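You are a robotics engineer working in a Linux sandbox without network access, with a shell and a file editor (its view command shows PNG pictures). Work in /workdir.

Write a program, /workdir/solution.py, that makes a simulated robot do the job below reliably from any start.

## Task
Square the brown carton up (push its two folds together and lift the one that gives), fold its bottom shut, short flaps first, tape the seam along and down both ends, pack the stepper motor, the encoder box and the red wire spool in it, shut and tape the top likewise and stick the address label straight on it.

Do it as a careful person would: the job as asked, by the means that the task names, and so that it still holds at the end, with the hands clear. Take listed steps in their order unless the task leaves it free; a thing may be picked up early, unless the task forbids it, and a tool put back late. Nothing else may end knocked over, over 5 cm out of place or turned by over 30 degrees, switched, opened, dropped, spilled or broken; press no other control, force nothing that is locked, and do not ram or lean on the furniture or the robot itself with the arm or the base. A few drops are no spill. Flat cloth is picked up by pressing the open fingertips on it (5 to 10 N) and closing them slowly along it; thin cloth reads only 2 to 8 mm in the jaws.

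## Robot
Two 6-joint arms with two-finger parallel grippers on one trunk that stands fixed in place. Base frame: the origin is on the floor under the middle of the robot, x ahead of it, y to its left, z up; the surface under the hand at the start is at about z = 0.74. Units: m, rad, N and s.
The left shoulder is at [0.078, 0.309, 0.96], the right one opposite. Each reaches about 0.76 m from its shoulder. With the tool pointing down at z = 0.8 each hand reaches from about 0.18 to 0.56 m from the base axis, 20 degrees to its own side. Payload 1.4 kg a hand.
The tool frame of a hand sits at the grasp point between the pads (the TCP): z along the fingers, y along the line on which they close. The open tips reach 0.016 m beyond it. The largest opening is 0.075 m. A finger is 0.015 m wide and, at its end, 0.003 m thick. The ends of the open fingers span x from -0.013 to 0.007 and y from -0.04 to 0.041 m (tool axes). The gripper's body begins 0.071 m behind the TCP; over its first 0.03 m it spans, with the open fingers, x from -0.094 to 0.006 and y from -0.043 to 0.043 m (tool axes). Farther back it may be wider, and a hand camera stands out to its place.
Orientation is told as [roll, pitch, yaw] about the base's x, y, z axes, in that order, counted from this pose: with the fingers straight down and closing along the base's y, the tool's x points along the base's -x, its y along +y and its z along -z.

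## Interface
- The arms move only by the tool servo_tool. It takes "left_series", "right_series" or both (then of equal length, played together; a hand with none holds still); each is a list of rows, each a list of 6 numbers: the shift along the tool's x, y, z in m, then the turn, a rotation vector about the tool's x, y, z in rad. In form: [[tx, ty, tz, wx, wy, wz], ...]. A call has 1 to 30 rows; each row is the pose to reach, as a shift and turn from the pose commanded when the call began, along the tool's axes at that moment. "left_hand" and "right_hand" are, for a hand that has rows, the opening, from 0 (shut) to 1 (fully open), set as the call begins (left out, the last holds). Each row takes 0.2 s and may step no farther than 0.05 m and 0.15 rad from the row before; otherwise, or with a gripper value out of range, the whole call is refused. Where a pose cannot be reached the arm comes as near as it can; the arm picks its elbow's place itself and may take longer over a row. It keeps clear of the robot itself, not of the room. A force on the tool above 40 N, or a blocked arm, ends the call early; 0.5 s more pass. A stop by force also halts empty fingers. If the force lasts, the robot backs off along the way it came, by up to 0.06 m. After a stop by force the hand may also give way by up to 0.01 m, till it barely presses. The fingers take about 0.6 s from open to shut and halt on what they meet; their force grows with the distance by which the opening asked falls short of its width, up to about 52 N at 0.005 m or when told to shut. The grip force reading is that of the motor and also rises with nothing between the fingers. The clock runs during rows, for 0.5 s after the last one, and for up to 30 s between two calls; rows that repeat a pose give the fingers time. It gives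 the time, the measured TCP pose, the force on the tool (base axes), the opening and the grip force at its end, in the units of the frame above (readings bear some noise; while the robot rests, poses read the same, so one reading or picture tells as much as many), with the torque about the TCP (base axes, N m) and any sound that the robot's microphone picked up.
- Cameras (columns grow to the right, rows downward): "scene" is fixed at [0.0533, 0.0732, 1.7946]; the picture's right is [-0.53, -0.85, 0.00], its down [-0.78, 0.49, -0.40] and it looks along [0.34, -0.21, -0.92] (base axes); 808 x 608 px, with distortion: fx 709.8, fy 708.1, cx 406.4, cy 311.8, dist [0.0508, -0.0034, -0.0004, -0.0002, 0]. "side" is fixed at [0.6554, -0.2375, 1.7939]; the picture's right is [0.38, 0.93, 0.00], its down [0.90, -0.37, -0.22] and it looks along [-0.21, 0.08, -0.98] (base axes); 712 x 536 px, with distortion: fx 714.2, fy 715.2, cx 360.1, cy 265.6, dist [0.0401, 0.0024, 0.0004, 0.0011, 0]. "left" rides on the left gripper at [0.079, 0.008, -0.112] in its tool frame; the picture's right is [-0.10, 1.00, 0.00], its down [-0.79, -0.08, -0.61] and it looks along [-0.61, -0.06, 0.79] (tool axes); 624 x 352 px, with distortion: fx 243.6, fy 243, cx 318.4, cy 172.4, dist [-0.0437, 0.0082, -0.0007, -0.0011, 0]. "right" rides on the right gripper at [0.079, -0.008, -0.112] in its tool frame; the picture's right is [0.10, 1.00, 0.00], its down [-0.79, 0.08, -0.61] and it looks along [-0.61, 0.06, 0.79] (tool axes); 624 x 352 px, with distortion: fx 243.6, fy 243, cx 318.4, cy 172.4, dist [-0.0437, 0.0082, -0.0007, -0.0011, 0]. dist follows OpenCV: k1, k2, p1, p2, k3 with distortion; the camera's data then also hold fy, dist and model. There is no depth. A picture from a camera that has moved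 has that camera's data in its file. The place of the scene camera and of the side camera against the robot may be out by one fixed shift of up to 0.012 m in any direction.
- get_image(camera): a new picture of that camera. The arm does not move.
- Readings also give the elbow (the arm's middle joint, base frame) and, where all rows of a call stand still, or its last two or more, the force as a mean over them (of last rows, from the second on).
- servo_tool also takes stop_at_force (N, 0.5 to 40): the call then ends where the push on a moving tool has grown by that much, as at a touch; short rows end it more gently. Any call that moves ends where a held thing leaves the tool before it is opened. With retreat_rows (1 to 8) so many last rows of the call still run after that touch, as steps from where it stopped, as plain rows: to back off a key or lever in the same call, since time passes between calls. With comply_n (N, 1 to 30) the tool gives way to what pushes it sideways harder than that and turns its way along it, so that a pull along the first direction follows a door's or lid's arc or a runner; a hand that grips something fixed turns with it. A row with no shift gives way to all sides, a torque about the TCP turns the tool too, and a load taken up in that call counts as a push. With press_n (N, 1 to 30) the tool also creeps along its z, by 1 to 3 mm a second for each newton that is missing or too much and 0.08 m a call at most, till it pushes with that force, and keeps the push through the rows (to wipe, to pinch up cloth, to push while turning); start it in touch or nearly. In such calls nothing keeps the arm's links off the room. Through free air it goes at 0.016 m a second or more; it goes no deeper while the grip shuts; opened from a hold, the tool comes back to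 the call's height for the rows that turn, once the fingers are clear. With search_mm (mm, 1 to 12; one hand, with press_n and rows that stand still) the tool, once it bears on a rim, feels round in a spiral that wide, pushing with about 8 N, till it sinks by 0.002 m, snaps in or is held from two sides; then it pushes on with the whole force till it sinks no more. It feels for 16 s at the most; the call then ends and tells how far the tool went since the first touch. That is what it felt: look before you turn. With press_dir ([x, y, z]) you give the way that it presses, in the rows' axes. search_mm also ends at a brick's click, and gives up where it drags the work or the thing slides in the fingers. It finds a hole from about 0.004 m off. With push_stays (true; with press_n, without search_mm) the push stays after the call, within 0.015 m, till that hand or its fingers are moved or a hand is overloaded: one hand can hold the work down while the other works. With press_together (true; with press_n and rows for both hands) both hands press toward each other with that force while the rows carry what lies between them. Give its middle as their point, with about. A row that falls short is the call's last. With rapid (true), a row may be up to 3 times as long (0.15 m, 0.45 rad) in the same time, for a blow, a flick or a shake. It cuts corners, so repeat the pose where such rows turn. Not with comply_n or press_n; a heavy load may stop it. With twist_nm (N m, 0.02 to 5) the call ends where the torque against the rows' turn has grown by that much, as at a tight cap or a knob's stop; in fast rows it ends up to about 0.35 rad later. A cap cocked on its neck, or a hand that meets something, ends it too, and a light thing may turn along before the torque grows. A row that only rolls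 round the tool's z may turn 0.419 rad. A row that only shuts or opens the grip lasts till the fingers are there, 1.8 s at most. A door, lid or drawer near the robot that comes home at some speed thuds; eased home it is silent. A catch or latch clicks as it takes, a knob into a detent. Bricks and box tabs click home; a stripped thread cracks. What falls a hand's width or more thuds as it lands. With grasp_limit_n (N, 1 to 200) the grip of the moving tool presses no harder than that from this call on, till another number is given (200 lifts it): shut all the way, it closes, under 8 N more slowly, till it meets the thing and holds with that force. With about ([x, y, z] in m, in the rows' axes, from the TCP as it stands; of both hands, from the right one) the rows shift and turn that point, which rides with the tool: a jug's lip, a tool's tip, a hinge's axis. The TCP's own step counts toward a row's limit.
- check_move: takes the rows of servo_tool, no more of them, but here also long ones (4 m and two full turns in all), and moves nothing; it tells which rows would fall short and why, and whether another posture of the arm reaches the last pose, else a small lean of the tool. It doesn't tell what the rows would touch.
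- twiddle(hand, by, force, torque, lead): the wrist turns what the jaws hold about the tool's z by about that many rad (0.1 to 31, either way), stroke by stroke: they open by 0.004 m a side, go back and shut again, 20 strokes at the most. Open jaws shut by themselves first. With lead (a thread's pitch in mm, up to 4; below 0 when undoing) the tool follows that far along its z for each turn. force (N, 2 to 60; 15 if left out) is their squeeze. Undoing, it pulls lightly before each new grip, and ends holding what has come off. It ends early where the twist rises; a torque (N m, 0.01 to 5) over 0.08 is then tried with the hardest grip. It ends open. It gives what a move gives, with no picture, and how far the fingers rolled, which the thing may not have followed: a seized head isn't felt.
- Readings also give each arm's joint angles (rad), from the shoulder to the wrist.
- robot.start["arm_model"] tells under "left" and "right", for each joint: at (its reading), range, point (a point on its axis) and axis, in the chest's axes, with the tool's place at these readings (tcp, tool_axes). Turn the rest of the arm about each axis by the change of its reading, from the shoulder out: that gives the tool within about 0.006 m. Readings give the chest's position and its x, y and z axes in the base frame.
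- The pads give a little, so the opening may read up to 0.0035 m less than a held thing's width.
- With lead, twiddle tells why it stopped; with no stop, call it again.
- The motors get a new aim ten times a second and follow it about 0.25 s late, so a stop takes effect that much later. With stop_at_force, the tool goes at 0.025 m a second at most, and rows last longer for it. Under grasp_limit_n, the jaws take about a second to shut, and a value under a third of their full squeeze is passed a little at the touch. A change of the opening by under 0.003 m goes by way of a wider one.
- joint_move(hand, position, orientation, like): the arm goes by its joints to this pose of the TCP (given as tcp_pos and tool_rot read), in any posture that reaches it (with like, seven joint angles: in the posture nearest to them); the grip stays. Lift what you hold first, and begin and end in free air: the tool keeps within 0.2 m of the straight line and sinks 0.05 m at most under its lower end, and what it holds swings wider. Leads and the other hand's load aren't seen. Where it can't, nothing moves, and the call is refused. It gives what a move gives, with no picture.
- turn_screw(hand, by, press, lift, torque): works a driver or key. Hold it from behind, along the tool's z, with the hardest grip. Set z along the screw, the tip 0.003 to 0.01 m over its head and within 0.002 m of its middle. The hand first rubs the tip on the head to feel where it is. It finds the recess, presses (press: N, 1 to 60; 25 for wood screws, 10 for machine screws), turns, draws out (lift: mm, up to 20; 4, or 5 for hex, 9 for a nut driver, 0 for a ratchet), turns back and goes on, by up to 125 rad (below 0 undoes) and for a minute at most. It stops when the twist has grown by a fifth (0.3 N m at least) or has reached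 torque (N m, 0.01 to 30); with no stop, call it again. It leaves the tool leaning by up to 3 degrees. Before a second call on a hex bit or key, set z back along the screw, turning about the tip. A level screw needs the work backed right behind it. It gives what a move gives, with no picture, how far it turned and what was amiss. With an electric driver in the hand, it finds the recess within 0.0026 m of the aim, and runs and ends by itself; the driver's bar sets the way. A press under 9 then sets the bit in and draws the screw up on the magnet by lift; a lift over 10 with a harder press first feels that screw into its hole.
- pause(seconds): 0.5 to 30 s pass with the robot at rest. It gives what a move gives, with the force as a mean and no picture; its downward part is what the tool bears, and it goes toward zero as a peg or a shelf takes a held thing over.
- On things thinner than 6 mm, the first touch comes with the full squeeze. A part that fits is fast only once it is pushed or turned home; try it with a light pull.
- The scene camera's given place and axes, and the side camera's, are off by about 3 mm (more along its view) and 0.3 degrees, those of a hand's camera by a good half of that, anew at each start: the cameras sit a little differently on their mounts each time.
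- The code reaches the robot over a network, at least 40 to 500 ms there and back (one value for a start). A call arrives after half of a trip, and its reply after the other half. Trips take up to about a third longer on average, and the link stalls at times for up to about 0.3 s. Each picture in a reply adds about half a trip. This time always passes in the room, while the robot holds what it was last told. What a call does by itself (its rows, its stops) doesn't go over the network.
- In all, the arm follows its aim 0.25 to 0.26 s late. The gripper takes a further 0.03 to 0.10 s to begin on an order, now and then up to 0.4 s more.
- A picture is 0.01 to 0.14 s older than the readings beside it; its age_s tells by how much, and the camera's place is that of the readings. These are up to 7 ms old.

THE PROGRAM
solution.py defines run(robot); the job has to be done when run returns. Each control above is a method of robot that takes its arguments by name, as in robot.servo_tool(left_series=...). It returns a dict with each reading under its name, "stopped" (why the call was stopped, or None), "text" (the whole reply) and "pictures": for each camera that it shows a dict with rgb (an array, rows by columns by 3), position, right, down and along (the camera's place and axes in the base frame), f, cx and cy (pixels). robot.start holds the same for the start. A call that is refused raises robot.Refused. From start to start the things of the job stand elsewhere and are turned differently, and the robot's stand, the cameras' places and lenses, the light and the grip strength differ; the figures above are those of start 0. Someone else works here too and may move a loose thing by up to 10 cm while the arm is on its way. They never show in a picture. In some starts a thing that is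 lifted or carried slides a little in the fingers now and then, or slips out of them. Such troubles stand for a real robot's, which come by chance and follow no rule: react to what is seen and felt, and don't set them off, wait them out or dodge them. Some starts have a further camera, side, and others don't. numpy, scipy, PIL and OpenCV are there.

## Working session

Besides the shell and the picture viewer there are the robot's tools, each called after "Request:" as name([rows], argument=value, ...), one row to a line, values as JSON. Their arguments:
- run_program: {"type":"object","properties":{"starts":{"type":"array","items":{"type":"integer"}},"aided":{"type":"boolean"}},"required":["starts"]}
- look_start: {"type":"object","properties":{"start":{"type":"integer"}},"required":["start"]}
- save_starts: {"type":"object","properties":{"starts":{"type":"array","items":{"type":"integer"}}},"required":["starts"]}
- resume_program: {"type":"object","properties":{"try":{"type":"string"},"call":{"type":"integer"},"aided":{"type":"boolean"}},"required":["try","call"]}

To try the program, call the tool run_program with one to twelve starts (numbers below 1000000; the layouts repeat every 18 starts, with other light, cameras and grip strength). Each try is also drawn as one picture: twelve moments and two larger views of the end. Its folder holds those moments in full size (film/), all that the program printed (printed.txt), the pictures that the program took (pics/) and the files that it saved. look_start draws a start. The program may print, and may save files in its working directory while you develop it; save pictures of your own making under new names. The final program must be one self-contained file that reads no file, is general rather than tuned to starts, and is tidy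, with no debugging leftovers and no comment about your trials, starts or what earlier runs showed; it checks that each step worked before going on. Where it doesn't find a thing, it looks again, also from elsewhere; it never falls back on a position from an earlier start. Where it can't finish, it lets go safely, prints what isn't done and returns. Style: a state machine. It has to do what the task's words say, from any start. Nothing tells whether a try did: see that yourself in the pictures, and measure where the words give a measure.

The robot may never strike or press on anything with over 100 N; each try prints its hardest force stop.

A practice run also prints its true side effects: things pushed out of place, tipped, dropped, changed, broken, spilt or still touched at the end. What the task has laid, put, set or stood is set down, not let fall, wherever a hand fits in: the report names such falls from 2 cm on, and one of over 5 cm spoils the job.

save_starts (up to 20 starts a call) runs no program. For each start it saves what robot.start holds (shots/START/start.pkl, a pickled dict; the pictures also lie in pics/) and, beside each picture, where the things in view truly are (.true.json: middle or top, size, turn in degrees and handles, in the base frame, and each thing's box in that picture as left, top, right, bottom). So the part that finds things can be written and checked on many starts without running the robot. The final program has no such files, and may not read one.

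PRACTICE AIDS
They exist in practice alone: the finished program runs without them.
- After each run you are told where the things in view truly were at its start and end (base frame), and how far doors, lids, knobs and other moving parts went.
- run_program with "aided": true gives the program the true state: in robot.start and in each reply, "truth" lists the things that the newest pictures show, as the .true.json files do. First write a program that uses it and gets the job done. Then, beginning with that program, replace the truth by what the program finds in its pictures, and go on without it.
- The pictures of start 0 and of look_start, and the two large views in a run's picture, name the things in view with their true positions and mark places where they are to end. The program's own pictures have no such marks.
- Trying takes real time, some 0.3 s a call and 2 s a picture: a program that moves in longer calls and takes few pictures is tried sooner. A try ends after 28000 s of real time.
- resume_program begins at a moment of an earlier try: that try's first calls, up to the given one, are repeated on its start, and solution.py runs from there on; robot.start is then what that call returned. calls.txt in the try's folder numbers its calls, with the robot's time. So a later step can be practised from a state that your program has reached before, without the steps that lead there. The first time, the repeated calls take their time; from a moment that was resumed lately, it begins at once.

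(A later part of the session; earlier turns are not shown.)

View /workdir/v/a.png

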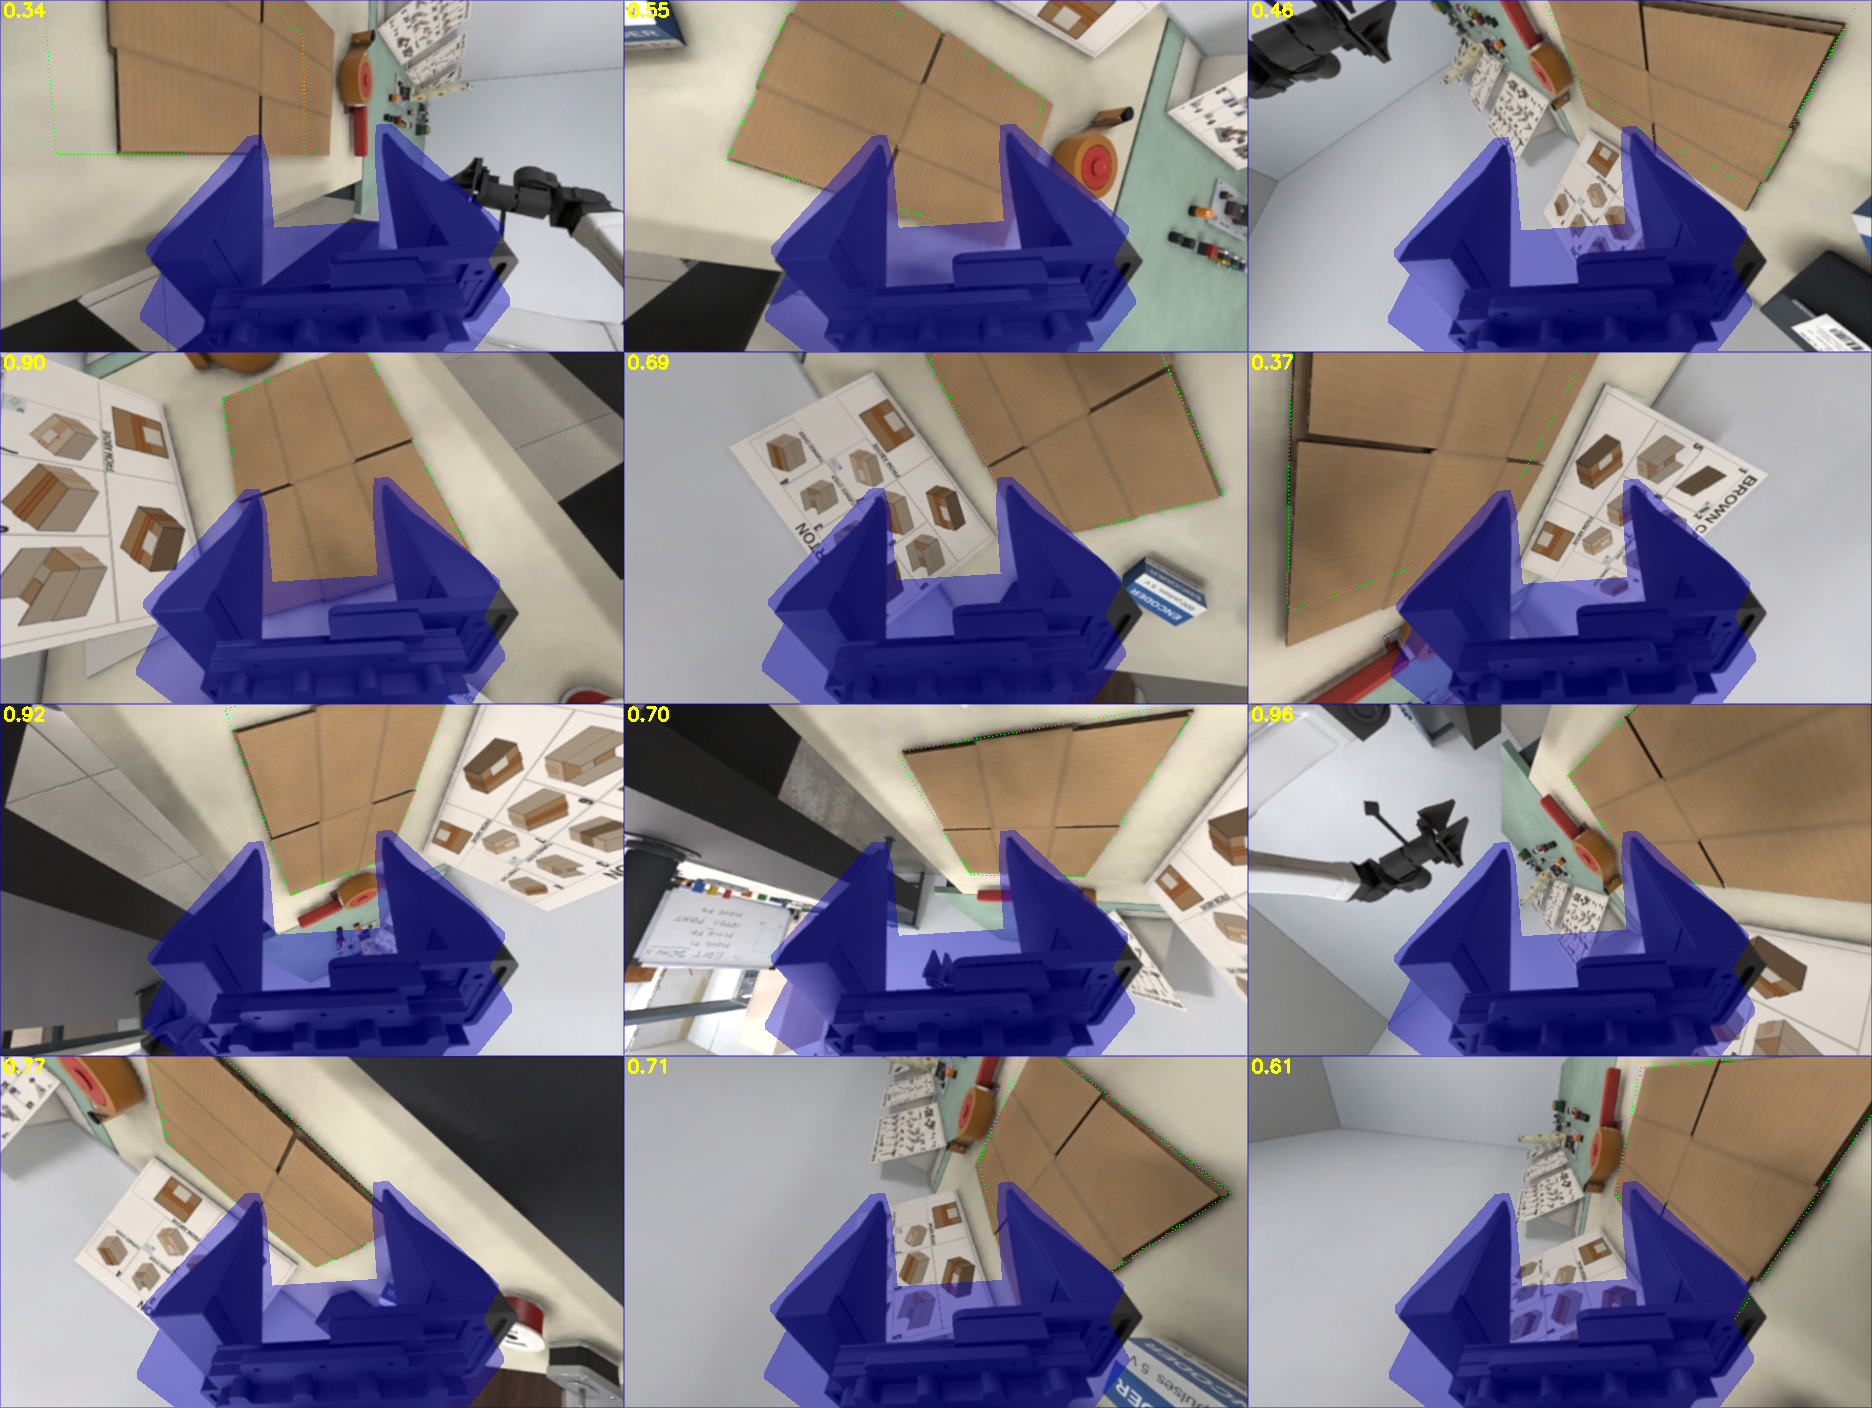

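```bash
cd /workdir; ls; ls src exp tools; wc -l src/*.py
```

```text
__pycache__
crop.sh
exp
last.sh
mk.sh
pics
runs
shots
solution.py
src
start0
tools
v
exp:
e1.py
e10.py
e11.py
e12.py
e13.py
e14.py
e15.py
e16.py
e17.py
e18.py
e19.py
e2.py
e20.py
e21.py
e22.py
e23.py
e24.py
e25.py
e26.py
e27.py
e3.py
e4.py
e5.py
e6.py
e7.py
e9.py
lib.py

src:
base0.py
bot.py
dev.py
kin.py
plan.py
see.py

tools:
cal1.py
cam.py
fitbox.py
k.py
lay.py
maps.py
mont.py
off.py
orth.py
ov.py
s1.py
s2.py
s3.py
s4.py
st.py
vis.py
  167 src/base0.py
   90 src/bot.py
   65 src/dev.py
  174 src/kin.py
   93 src/plan.py
  148 src/see.py
  737 total
```

```bash
cd /workdir; cat src/kin.py src/bot.py
```

```text
import math
import numpy as np
import cv2
from scipy.spatial.distance import cdist
from scipy.spatial.transform import Rotation

rad, deg = math.radians, math.degrees
EX, EY, EZ = np.eye(3)
R_DOWN = np.diag([-1.0, 1.0, -1.0])
SIDES = ('left', 'right')


def V(*a):
    return np.array(a, float)


def norm(v):
    return float(np.linalg.norm(v))


def unit(v):
    return np.asarray(v, float) / norm(v)


def wrap(a, period=2 * math.pi):
    return (a + period / 2) % period - period / 2


def rot(w):
    return cv2.Rodrigues(np.asarray(w, float))[0]


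def rotvec(R):
    return Rotation.from_matrix(R).as_rotvec()


def about(axis, a):
    """The turn about a coordinate axis, for one angle or a stack of them."""
    i, j = (axis + 1) % 3, (axis + 2) % 3
    R = np.zeros(np.shape(a) + (3, 3))
    R[..., axis, axis], R[..., i, i], R[..., j, j], R[..., j, i], R[..., i, j] = 1, np.cos(a), np.cos(a), np.sin(a), -np.sin(a)
    return R


def Rx(a):
    return about(0, a)


def Ry(a):
    return about(1, a)


def Rz(a):
    return about(2, a)


def frame(p=(0, 0, 0), R=np.eye(3)):
    T = np.zeros(np.broadcast_shapes(np.shape(p)[:-1], np.shape(R)[:-2]) + (4, 4))
    T[..., :3, :3], T[..., :3, 3], T[..., 3, 3] = R, p, 1
    return T


def inv(T):
    return frame(-T[:3, :3].T @ T[:3, 3], T[:3, :3].T)


def apply(T, P):
    return np.asarray(P, float) @ T[:3, :3].T + T[:3, 3]


def shifted(T, *d):
    return frame(T[:3, 3] + np.ravel(d), T[:3, :3])


def heading(v):
    return math.atan2(v[1], v[0])


def level(a):
    return V(math.cos(a), math.sin(a), 0)


def axes_zy(z, y):
    z = unit(z)
    y = unit(y - z * (z @ y))
    return np.column_stack([np.cross(y, z), y, z])


def tilted(yaw, tilt, roll=0.0):
    """Tool axes that point `tilt` out of the vertical towards the heading `yaw`."""
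    return Rz(yaw) @ Ry(-tilt) @ R_DOWN @ Rz(roll)


def tip_at(p, R):
    return frame(np.asarray(p) - 0.016 * R[:, 2], R)


def between(A, B, t):
    w = rotvec(A[:3, :3].T @ B[:3, :3])
    return frame(A[:3, 3] + t * (B[:3, 3] - A[:3, 3]), A[:3, :3] @ rot(t * w))


def gap(A, B):
    return norm(A[:3, 3] - B[:3, 3]), norm(rotvec(A[:3, :3].T @ B[:3, :3]))


class Arm:
    """Closed-form kinematics of one arm: a turntable, three parallel hinges and a two-axis wrist."""
    JOINTS = [0, 1, 3, 4, 5, 6]
    STIFFNESS = V(80, 80, 80, 10, 10, 10)

    def __init__(self, start, side):
        model = start['arm_model'][side]
        chest = frame(start['chest position'], np.array(start['chest axes']).T)
        mirror = math.copysign(1, model['axis'][0][2])
        self.sign = V(mirror, 1, 1, 1, mirror, mirror)
        q = self.angles(model['at'])
        pts = apply(chest, np.array(model['point'])[self.JOINTS])
        self.lo, self.hi = np.sort([self.angles(ends) for ends in np.array(model['range']).T], axis=0)
        self.base = V(pts[0, 0], pts[0, 1], pts[1, 2])
        flat = (pts - self.base) @ Rz(q[0])
        upper, fore = flat[2] - flat[1], flat[3] - flat[2]
        self.ahead, self.upper, self.fore = flat[1, 0], norm(upper), norm(fore)
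        self.bend = math.atan2(fore[0], fore[2]) - q[1] - q[2]
        self.drop = -(Ry(q[1:4].sum() - math.pi).T @ (flat[4] - flat[3]))[2]
        self.wrist = np.zeros(3)
        self.wrist = apply(inv(frame(apply(chest, model['tcp']), self.pose(q)[:3, :3])), self.joints(q)[3])

    def angles(self, readings):
        return self.sign * (np.array(readings)[self.JOINTS] - [0, 0, 0, 0, math.pi / 2, 0])

    def joints(self, q):
        """Shoulder, elbow, wrist hinge and wrist centre, for one set of angles or a stack of them."""
        q = np.asarray(q)
        out = np.stack([np.cos(q[..., 0]), np.sin(q[..., 0]), 0 * q[..., 0]], -1)
        points = [self.base + self.ahead * out]
        slope = np.cumsum(q[..., 1:4], -1) + [0, self.bend, 0]
        for k, length in enumerate((self.upper, self.fore, self.drop)):
            points.append(points[-1] + length * (out * np.sin(slope[..., k, None]) + EZ * np.cos(slope[..., k, None])))
        return np.array(points)

    def pose(self, q):
        q = np.asarray(q)
        R = about(2, q[..., 0]) @ about(1, q[..., 1:4].sum(-1) - math.pi) @ about(0, -q[..., 4]) @ about(2, -q[..., 5]) @ R_DOWN
        return frame(self.joints(q)[3] - R @ self.wrist, R)

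    def solve(self, T):
        """Joint angles for a pose or a stack of poses, and the room (rad) left to the nearest limit."""
        T = np.asarray(T)
        R = T[..., :3, :3]
        w = T[..., :3, 3] + R @ self.wrist - self.base
        q1 = np.arctan2(w[..., 1], w[..., 0])
        out = np.stack([np.cos(q1), np.sin(q1), 0 * q1], -1)
        side = np.stack([-np.sin(q1), np.cos(q1), 0 * q1], -1)
        lateral = np.einsum('...i,...ij->...j', side, R)
        q5 = -np.arcsin(np.clip(lateral[..., 2], -1, 1))
        q6 = np.arctan2(lateral[..., 0], lateral[..., 1])
        pitch = np.arctan2((out * R[..., 2]).sum(-1), R[..., 2, 2]) % (2 * math.pi)
        r = np.hypot(w[..., 0], w[..., 1]) - self.ahead - self.drop * np.sin(pitch)
        h = w[..., 2] - self.drop * np.cos(pitch)
        c = (r * r + h * h - self.upper ** 2 - self.fore ** 2) / (2 * self.upper * self.fore)
        elbow = np.arccos(np.clip(c, -1, 1))
        q2 = np.arctan2(r, h) - np.arctan2(self.fore * np.sin(elbow), self.upper + self.fore * np.cos(elbow))
        q3 = elbow - self.bend
        q = np.stack([q1, q2, q3, pitch - q2 - q3, q5, q6], -1)
        room = np.minimum(q - self.lo, self.hi - q).min(-1)
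        return q, np.minimum(room, 4 * (0.97 - c))

    def loaded(self, T, force, point=(0, 0, 0.016)):
        """The aim with which the soft arm stays at T while these points of the hand exert these forces."""
        q = self.solve(T)[0]
        here = apply(self.pose(q), point)
        torque = V(*[np.sum((apply(self.pose(q + d), point) - here) * force) for d in 1e-4 * np.eye(6)]) / 1e-4
        return self.pose(q + torque / self.STIFFNESS)


class Trouble(Exception):
    """A step did not come off."""


class Bot:
    """Absolute poses on top of the relative servo_tool rows."""

    def __init__(self, robot):
        self.robot, self.now = robot, robot.start
        self.arm = {s: Arm(robot.start, s) for s in SIDES}
        self.aim = {s: self.pose(s) for s in SIDES}

    def pose(self, side):
        R = Rotation.from_euler('xyz', self.now[side + '_tool_rot']).as_matrix() @ R_DOWN
        return frame(self.now[side + '_tcp_pos'], R)

    def angles(self, side):
        return self.arm[side].angles(self.now[side + '_joint angles'])

    def lag(self, side):
        return self.aim[side][:3, 3] - self.pose(side)[:3, 3]

    def force(self, side):
        return np.array(self.now[side + '_force'])

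    def opening(self, side):
        return self.now[side + '_finger_gap']

    def play(self, rows, grips=None, **options):
        count = max(len(r) for r in rows.values())
        rows = {s: list(r) + [r[-1]] * (count - len(r)) for s, r in rows.items()}
        for k in range(0, count, 30):
            args = dict(options)
            for side, poses in rows.items():
                steps = [inv(self.aim[side]) @ T for T in poses[k:k + 30]]
                args[side + '_series'] = [[float(x) for x in (*D[:3, 3], *rotvec(D[:3, :3]))] for D in steps]
                if grips and side in grips:
                    args[side + '_hand'] = float(np.clip(grips[side] / 0.075, 0, 1))
            self.now = self.robot.servo_tool(**args)
            cut_short = self.now['stopped'] or 'out of reach' in self.now['text']
            for side, poses in rows.items():
                self.aim[side] = self.pose(side) if cut_short else poses[k:k + 30][-1]
            if self.now['stopped']:
                self.aim = {s: self.pose(s) for s in SIDES}
            if cut_short:
                return False
        return True

    def move(self, ways, speed=0.15, grips=None, rest=0, **options):
        """Straight lines through the way points; two hands pass theirs at the same time."""
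        ways = {s: [w] if np.ndim(w) == 2 else list(w) for s, w in ways.items()}
        rows = {s: [self.aim[s]] for s in ways}
        step, turn = 0.2 * speed, min(0.14, 0.9 * speed)
        for k in range(max(len(w) for w in ways.values())):
            legs = {s: (rows[s][-1], w[min(k, len(w) - 1)]) for s, w in ways.items()}
            count = max(max(d / step, a / turn) for d, a in (gap(*leg) for leg in legs.values()))
            count = max(1, math.ceil(count - 1e-6))
            for s, (A, B) in legs.items():
                rows[s] += [between(A, B, (i + 1) / count) for i in range(count)]
        return self.play({s: r[1:] + [r[-1]] * rest for s, r in rows.items()}, grips, **options)

    def swing(self, ways, speed=0.2, **options):
        """Like move, but evenly in the joints, so that every pose on the way can be reached."""
        ways = {s: [w] if np.ndim(w) == 2 else list(w) for s, w in ways.items()}
        rows = {}
        for side, poses in ways.items():
            arm = self.arm[side]
            qs = arm.solve(np.array([self.aim[side]] + poses))[0]
            fine = [arm.pose(a + (b - a) * t) for a, b in zip(qs, qs[1:]) for t in np.linspace(0, 1, 41)[1:]]
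            rows[side] = [self.aim[side]]
            for T, following in zip(fine, fine[1:]):
                d, a = gap(rows[side][-1], following)
                if d > 0.2 * speed or a > 0.135:
                    rows[side].append(T)
            rows[side] = rows[side][1:] + [poses[-1]]
        return self.play(rows, **options)

    def jump(self, side, T):
        """An absolute move by the joints, which also puts the book-keeping of the aim right."""
        angles = Rotation.from_matrix(T[:3, :3] @ R_DOWN).as_euler('xyz')
        self.now = self.robot.joint_move(hand=side, position=T[:3, 3].tolist(), orientation=angles.tolist())
        self.aim[side] = T

    def grip(self, grips, rows=4, **options):
        return self.play({s: [self.aim[s]] * rows for s in grips}, grips, **options)

    def look(self, camera):
        return self.robot.get_image(camera=camera)['pictures'][camera]
```

```bash
cd /workdir; cat src/plan.py src/see.py src/dev.py mk.sh
```

```text
# Hand as balls in the tool frame: x, y, z, radius, and the share of the opening by which the ball moves along y.
FINGER = [(-.004, .013, .003), (.004, .013, .003), (.003, -.002, .004), (-.016, -.002, .004), (0, -.022, .007),
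          (-.03, -.02, .006), (-.004, -.045, .011), (-.03, -.045, .011), (-.06, -.045, .008), (-.085, -.052, .008)]
HAND = np.array([(x, s * r, z, r, s / 2) for x, z, r in FINGER for s in (-1, 1)]
                + [(x, y, -.071, .014, 0) for x in (-.083, -.045, -.005) for y in (-.032, 0, .032)]
                + [(-.044, 0, z, .032, 0) for z in (-.1, -.135, -.166)]
                + [(.025, 0, -.085, .008, 0), (.052, 0, -.1, .008, 0), (.085, 0, -.117, .022, 0)])
RADII = np.r_[HAND[:, 3], .036, .036, .04, .035, .035, .035, .04]
# The farther a ball lies from the fingertips, the more room it should keep.
ROOM = np.r_[np.clip(0.25 * np.hypot(HAND[:, 0], HAND[:, 2] - .016) - 0.002, 0, 0.02), [0.02] * 7]
TIPS = np.r_[HAND[:, 2] > -.01, [False] * 7]


def box(T, *half):
    return inv(T), V(*half)


def balls(arm, poses, q, opening):
    """Centres of the balls of hand, wrist and forearm for a stack of poses with their joint angles."""
    local = HAND[:, :3] + np.outer(HAND[:, 4] * opening, EY)
    hand = np.einsum('nij,mj->nmi', poses[:, :3, :3], local) + poses[:, None, :3, 3]
    out = np.stack([np.cos(q[:, 0]), np.sin(q[:, 0]), 0 * q[:, 0]], -1)

    def link(a):
        return out * np.sin(a)[:, None] + EZ * np.cos(a)[:, None]
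    pitch = q[:, 1:4].sum(1)
    wrist = poses[:, :3, 3] + poses[:, :3, :3] @ arm.wrist
    hinge = wrist - arm.drop * link(pitch)
    motor, fore = link(pitch - math.pi / 2), link(q[:, 1] + q[:, 2])
    rest = [wrist + .03 * motor, wrist + .06 * motor] + [hinge - d * fore for d in (0, .06, .12, .18, .24)]
    return np.concatenate([hand, np.stack(rest, 1)], 1)


def body(arm, T, opening):
    """An arm in this pose as an obstacle."""
    return balls(arm, T[None], arm.solve(T[None])[0], opening)[0], RADII


def distances(points, boxes):
    least = np.full(points.shape[:-1], 1.0)
    for where, size in boxes:
        if where.shape == (4, 4):
            d = np.abs(apply(where, points)) - size
            least = np.minimum(least, np.linalg.norm(np.maximum(d, 0), axis=-1) + np.minimum(d.max(-1), 0))
        else:
            least = np.minimum(least, (cdist(points.reshape(-1, 3), where) - size).min(1).reshape(least.shape))
    return least


def rate(arm, poses, opening, boxes, touching=True):
    """Joint angles and a mark for each pose: 1 is ample room in the joints and round the hand, 0 is none."""
    poses = np.asarray(poses).reshape(-1, 4, 4)
    q, room = arm.solve(poses)
    mark = np.minimum(room / 0.3, 1)
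    ok = mark > -0.5
    if ok.any() and boxes:
        free = (distances(balls(arm, poses[ok], q[ok], opening), boxes) - RADII) / np.maximum(ROOM, 0.002)
        mark[ok] = np.minimum(mark[ok], free[:, ~TIPS if touching else slice(None)].min(1))
    return q, mark


def orientations(yaws, tilts, rolls):
    return np.array([tilted(rad(y), rad(t), rad(r)) for y in yaws for t in tilts for r in rolls])


ANY_WAY = orientations(range(-180, 180, 15), range(10, 81, 10), range(-180, 180, 20))


def with_tip_at(point, Rs):
    poses = np.tile(np.eye(4), (len(Rs), 1, 1))
    poses[:, :3, :3], poses[:, :3, 3] = Rs, point - 0.016 * Rs[:, :, 2]
    return poses


def best_chain(arm, stations, opening, keep=250):
    """One pose from each station (poses, boxes), so that all are well marked and the joints move little."""
    cost, chains, before = None, None, None
    for poses, boxes in stations:
        q, mark = rate(arm, poses, opening, boxes)
        own = 3 * (1 - mark) ** 2
        if before is None:
            top = np.argsort(own, kind='stable')[:max(keep, np.sum(mark > 0.6))]
            cost, chains = own[top], [[(poses[i], mark[i])] for i in top]
        else:
            top = np.argsort(own, kind='stable')[:max(keep, np.sum(mark > 0.6))]
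            total = cost[:, None] + ((before[:, None] - q[top]) ** 2).sum(-1)
            pick = total.argmin(0)
            cost, chains = total.min(0) + own[top], [chains[j] + [(poses[i], mark[i])] for i, j in zip(top, pick)]
        before = q[top]
    chain = chains[int(cost.argmin())]
    return [T for T, _ in chain], min(m for _, m in chain)


def solid(T, *half):
    """Points along the edges of a box."""
    half = V(*half)
    points = []
    for k in range(3):
        along = np.linspace(-1, 1, 2 + int(half[k] / 0.02))
        points += [np.roll([t, a, b], k) for t in along for a in (-1, 1) for b in (-1, 1)]
    return apply(T, np.array(points) * half)


def drum(T, radius, half):
    """Points on the rims of a cylinder that stands along z."""
    a = np.linspace(0, 2 * math.pi, 25)[1:]
    return apply(T, [(radius * math.cos(t), radius * math.sin(t), z) for t in a for z in (-half, half)])


def sample(image, uv):
    uv = np.asarray(uv, np.float32)
    return cv2.remap(image, uv[..., 0], uv[..., 1], cv2.INTER_LINEAR, borderMode=cv2.BORDER_REPLICATE)


class View:
    """A picture without its distortion, and what the robot itself hides in it."""

    def __init__(self, picture):
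        self.K = np.array([[picture['f'], 0, picture['cx']], [0, picture.get('fy', picture['f']), picture['cy']], [0, 0, 1]])
        dist = np.array(picture.get('dist', np.zeros(5)), float)
        self.rgb = cv2.undistort(picture['rgb'], self.K, dist)
        self.hidden = (cv2.undistort(np.full(self.rgb.shape[:2], 255, np.uint8), self.K, dist) < 250).astype(np.float32)
        self.hidden[[0, -1]] = self.hidden[:, [0, -1]] = 1
        self.pose = frame(picture['position'], np.array([picture['right'], picture['down'], picture['along']]).T)
        log = np.log(cv2.GaussianBlur(self.rgb.astype(np.float32), (0, 0), 0.6) + 4)
        self.colour = np.dstack([log[..., 0] - log[..., 1], log[..., 1] - log[..., 2], log.mean(2)])

    def project(self, points, pose=None):
        p = apply(inv(self.pose if pose is None else pose), points)
        return (p / np.maximum(p[..., 2:], 0.005)) @ self.K[:2].T, p[..., 2]

    def hull(self, points):
        """The points of a convex part that make its outline, by number, and their pixels."""
        uv, depth = self.project(points)
        ahead = np.flatnonzero(depth > 0.015)
        if len(ahead) < 3:
            return ahead[:0], uv[:0]
        order = ahead[cv2.convexHull(uv[ahead].astype(np.float32), returnPoints=False)[:, 0]]
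        return order, uv[order]

    def mask(self, parts):
        mask = np.zeros(self.hidden.shape, np.uint8)
        for uv in (self.hull(part)[1] for part in parts):
            if len(uv):
                cv2.fillConvexPoly(mask, np.round(16 * uv).astype(np.int32), 1, shift=4)
        return mask

    def hide(self, parts, margin=3):
        self.hidden = np.maximum(self.hidden, cv2.dilate(self.mask(parts), np.ones((2 * margin + 1,) * 2)))

    def outline(self, parts, spacing=5):
        """Places on the outline of the parts: as blends (i, j, t) of their points, with pixels and outward normals."""
        mask, found, first = self.mask(parts).astype(np.float32), [], 0
        for part in parts:
            order, uv = self.hull(part)
            if len(uv) >= 3:
                side = np.roll(uv, -1, 0) - uv
                length = np.maximum(np.linalg.norm(side, axis=1), 1e-6)
                ends = np.cumsum(length)
                along = np.arange(spacing / 2, ends[-1], spacing)
                k = np.searchsorted(ends, along)
                t = 1 - (ends[k] - along) / length[k]
                i, j = order[k], np.roll(order, -1)[k]
                depth = self.project(part)[1]
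                blend = t * depth[i] / (t * depth[i] + (1 - t) * depth[j])
                found.append(np.c_[first + i, first + j, blend, uv[k] + t[:, None] * side[k], side[k, ::-1] * [1, -1] / length[k, None]])
            first += len(part)
        found = np.concatenate(found + [np.zeros((0, 7))])
        if len(found):
            beyond = (found[:, 3:5] + 2.5 * found[:, 5:])[None]
            found = found[(sample(mask, beyond)[0] < 0.3) & (sample(self.hidden, found[None, :, 3:5])[0] == 0)]
        return found


def borders(view, places, likeness, reach):
    """How far outwards from each place the thing really ends, and how plainly (0 to 1)."""
    width = max(3, reach // 4)
    steps = np.arange(-reach - width, reach + width + 1)
    uv = places[:, None, 3:5] + steps[:, None] * places[:, None, 5:]
    like, hidden = sample(likeness, uv), sample(view.hidden, uv)
    slope = np.arange(-width, width + 1)
    kernel = (-np.sign(slope) * (width + 1 - abs(slope))).astype(np.float32)[None]
    step = cv2.filter2D(like, -1, kernel / kernel.clip(0).sum())[:, width:-width]
    step *= cv2.blur(hidden, (2 * width + 1, 1))[:, width:-width] < 0.01
    offsets = steps[width:-width]
    best = (step * (1 - 0.4 * (offsets / reach) ** 2)).argmax(1).clip(1, 2 * reach - 1)
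    before, peak, after = (step[np.arange(len(step)), best + k] for k in (-1, 0, 1))
    fine = np.clip(0.5 * (after - before) / np.maximum(2 * peak - before - after, 1e-3), -1, 1)
    return offsets[best] + fine, np.clip(2.5 * (peak - 0.2), 0, 1)


def fit(views, scene, guess, spread, likeness, reaches=(24, 16, 10, 6, 4)):
    """The numbers, near their guess, with which the outlines of scene(numbers) lie on those in the views.

    scene gives the convex parts of the thing and the pose of each view. Also returned: the share of the outline that was found.
    """
    x, spread = V(*guess), V(*spread)
    for reach in reaches:
        parts, poses = scene(x)
        marks = []
        for view, pose in zip(views, poses):
            view.pose = pose
            places = view.outline(parts)
            offset, weight = borders(view, places, likeness(view, parts), reach) if len(places) else (np.zeros(0),) * 2
            marks.append((places, places[:, 3:5] + offset[:, None] * places[:, 5:], weight))
        weight = np.concatenate([w for _, _, w in marks])

        def misses(x):
            parts, poses = scene(x)
            points, out = np.concatenate(parts), []
            for view, pose, (places, goal, _) in zip(views, poses, marks):
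                i, j, t = places[:, 0].astype(int), places[:, 1].astype(int), places[:, 2:3]
                out.append(((view.project((1 - t) * points[i] + t * points[j], pose)[0] - goal) * places[:, 5:]).sum(1))
            return np.concatenate(out)
        miss = misses(x)
        J = np.array([misses(x + 1e-2 * d) - miss for d in np.diag(spread)]).T / 1e-2
        change = np.zeros(len(x))
        for scale in np.geomspace(reach, max(0.7, reach / 6), 6):
            w = weight / (1 + ((miss + J @ change) / scale) ** 2) ** 2 / (3 * scale) ** 2
            information = (J.T * w) @ J + np.eye(len(x))
            change = -np.linalg.solve(information, (J.T * w) @ miss + (x - guess) / spread)
        x = x + change * spread
    for view, pose in zip(views, scene(x)[1]):
        view.pose = pose
    good = (np.abs(misses(x)) < 2) & (weight > 0.2)
    return x, good.sum() / max(len(good), 20), information


def like_card(view, parts):
    """Cardboard is warmer than all that lies around it."""
    warmth = view.colour[..., 0] + view.colour[..., 1]
    return np.clip(warmth / 0.45, -0.5, 2.2) - 3 * np.clip(view.colour[..., 0] - view.colour[..., 1] - 0.15, 0, 0.3)


def own_hand(opening):
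    """Fingers and body of the hand in its tool frame."""
    blade = [(.008, .017, .004), (-.009, .017, .004), (-.046, -.027, .014), (-.096, -.047, .024), (-.096, -.06, .024), (.008, -.06, .024)]
    fingers = [np.array([(x, s * (opening / 2 + y), z) for x, z, thick in blade for y in (-.001, thick)]) for s in (-1, 1)]
    return fingers + [solid(frame([-.044, 0, -.069]), .052, .05, .014)]


import os, sys, time, pickle, glob
np.set_printoptions(precision=3, suppress=True, linewidth=220)
FROM = None
class Rec:
    def __init__(self, robot):
        self.r = robot; self.start = robot.start; self.Refused = robot.Refused; self.n = 0; self.log = {}; self.bot = None; self.truth = {}; self.job = None
        self.take(robot.start)
    def take(self, r):
        self.fresh = {x['name'].replace('brown carton ', ''): x for x in r.get('truth') or []}
        self.truth.update(self.fresh)
    def __getattr__(self, k):
        f = getattr(self.r, k)
        def g(**kw):
            self.snap(); r = f(**kw); self.n += 1; self.take(r)
            if r.get('stopped'): print('#%d STOPPED %s' % (self.n, r['stopped']))
            for line in r.get('text', '').split('\n'):
                if any(w in line for w in ('sound', 'short', 'heard')): print('#%d NOTE %s' % (self.n, line[:200]))
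            return r
        return g
    def snap(self):
        self.log[self.n] = dict(cmd={s: T.copy() for s, T in self.bot.aim.items()}, last={k: v for k, v in self.bot.now.items() if k != 'pictures'}, truth=dict(self.truth), extra=pickle.dumps(getattr(self.bot, 'extra', {})))
    def save(self):
        self.snap(); pickle.dump((self.log, self.start0), open('state.pkl', 'wb'))
def begin(robot, frm=None):
    rec = Rec(robot); rec.start0 = {k: v for k, v in robot.start.items() if k != 'pictures'}
    if frm:
        log, rec.start0 = pickle.load(open(glob.glob('/workdir/runs/%03d_*/state.pkl' % frm[0])[0], 'rb'))
        rec.start = dict(rec.start0); rec.start.update(log[frm[1]]['last']); rec.n = frm[1]
        rec.log = {k: v for k, v in log.items() if k <= frm[1]}
        rec.truth = {**log[frm[1]].get('truth', {}), **rec.truth}
    b = Bot(rec); rec.bot = b; b.extra = {}
    if frm:
        b.aim = log[frm[1]]['cmd']; b.extra = pickle.loads(log[frm[1]].get('extra', pickle.dumps({})))
    return b
def cs(b):
    T = b.robot.fresh; s = ''
    c = T.get('brown carton')
    if c: s += 'C%s y%d t%d ' % (c['centre'], c['yaw'], c['tilt'])
    for n in sorted(T):
        if 'now' in T[n] and (n == 'right wall' or 'wall' not in n): s += ''.join(w[0] for w in n.split())[:2] + ':%d ' % T[n]['now']
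    return s
def show(b, tag='', sides=SIDES, truth=True):
    s = '#%d %s t=%.0f' % (b.robot.n, tag, b.now['t'])
    for side in sides:
        s += ' | %s %s lag%s r%s F%s g%.0f' % (side[0], b.pose(side)[:3, 3], np.round(b.lag(side) * 1e3).astype(int), np.round(np.degrees(rotvec(b.aim[side][:3, :3] @ b.pose(side)[:3, :3].T))).astype(int), np.round(b.force(side)).astype(int), b.opening(side) * 1e3)
    print(s + (' | ' + cs(b) if truth else ''))
def true_box(b):
    """carton frame: x right wall -> left wall, y front -> back, z bottom -> top"""
    T = b.robot.truth
    f = np.array(T['brown carton']['centre']); B = np.array(T['right wall']['pivot']); z = -unit(T['right wall']['axis'])
    k = np.array(T['back wall']['centre'])
    x = f - B; x = x - z * (z @ x); y0 = unit(np.cross(z, x)); x = unit(x + y0 * 0.00175)
    if 'left wall' in T: x = unit(np.array(T['left wall']['pivot']) - T['back wall']['pivot'])
    x = unit(x - z * (z @ x))
    return frame((f + k) / 2, np.column_stack([x, np.cross(z, x), z]))
def check(b, side, poses, tag=''):
    q, m = b.arm[side].solve(np.array(poses).reshape(-1, 4, 4))
    if m.min() < 0.03: print('MARGIN', tag, side, np.degrees(m).round(), np.degrees(q[m.argmin()]).round())
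def run(robot):
    b = begin(robot, FROM); t0 = time.time()
    try: main(b)
    finally:
        b.robot.save(); print('real %.0f s' % (time.time() - t0))
#!/bin/bash
cd /workdir; cat src/kin.py src/bot.py src/plan.py src/dev.py "$@" > solution.py; python3 -m py_compile solution.py && echo built
```

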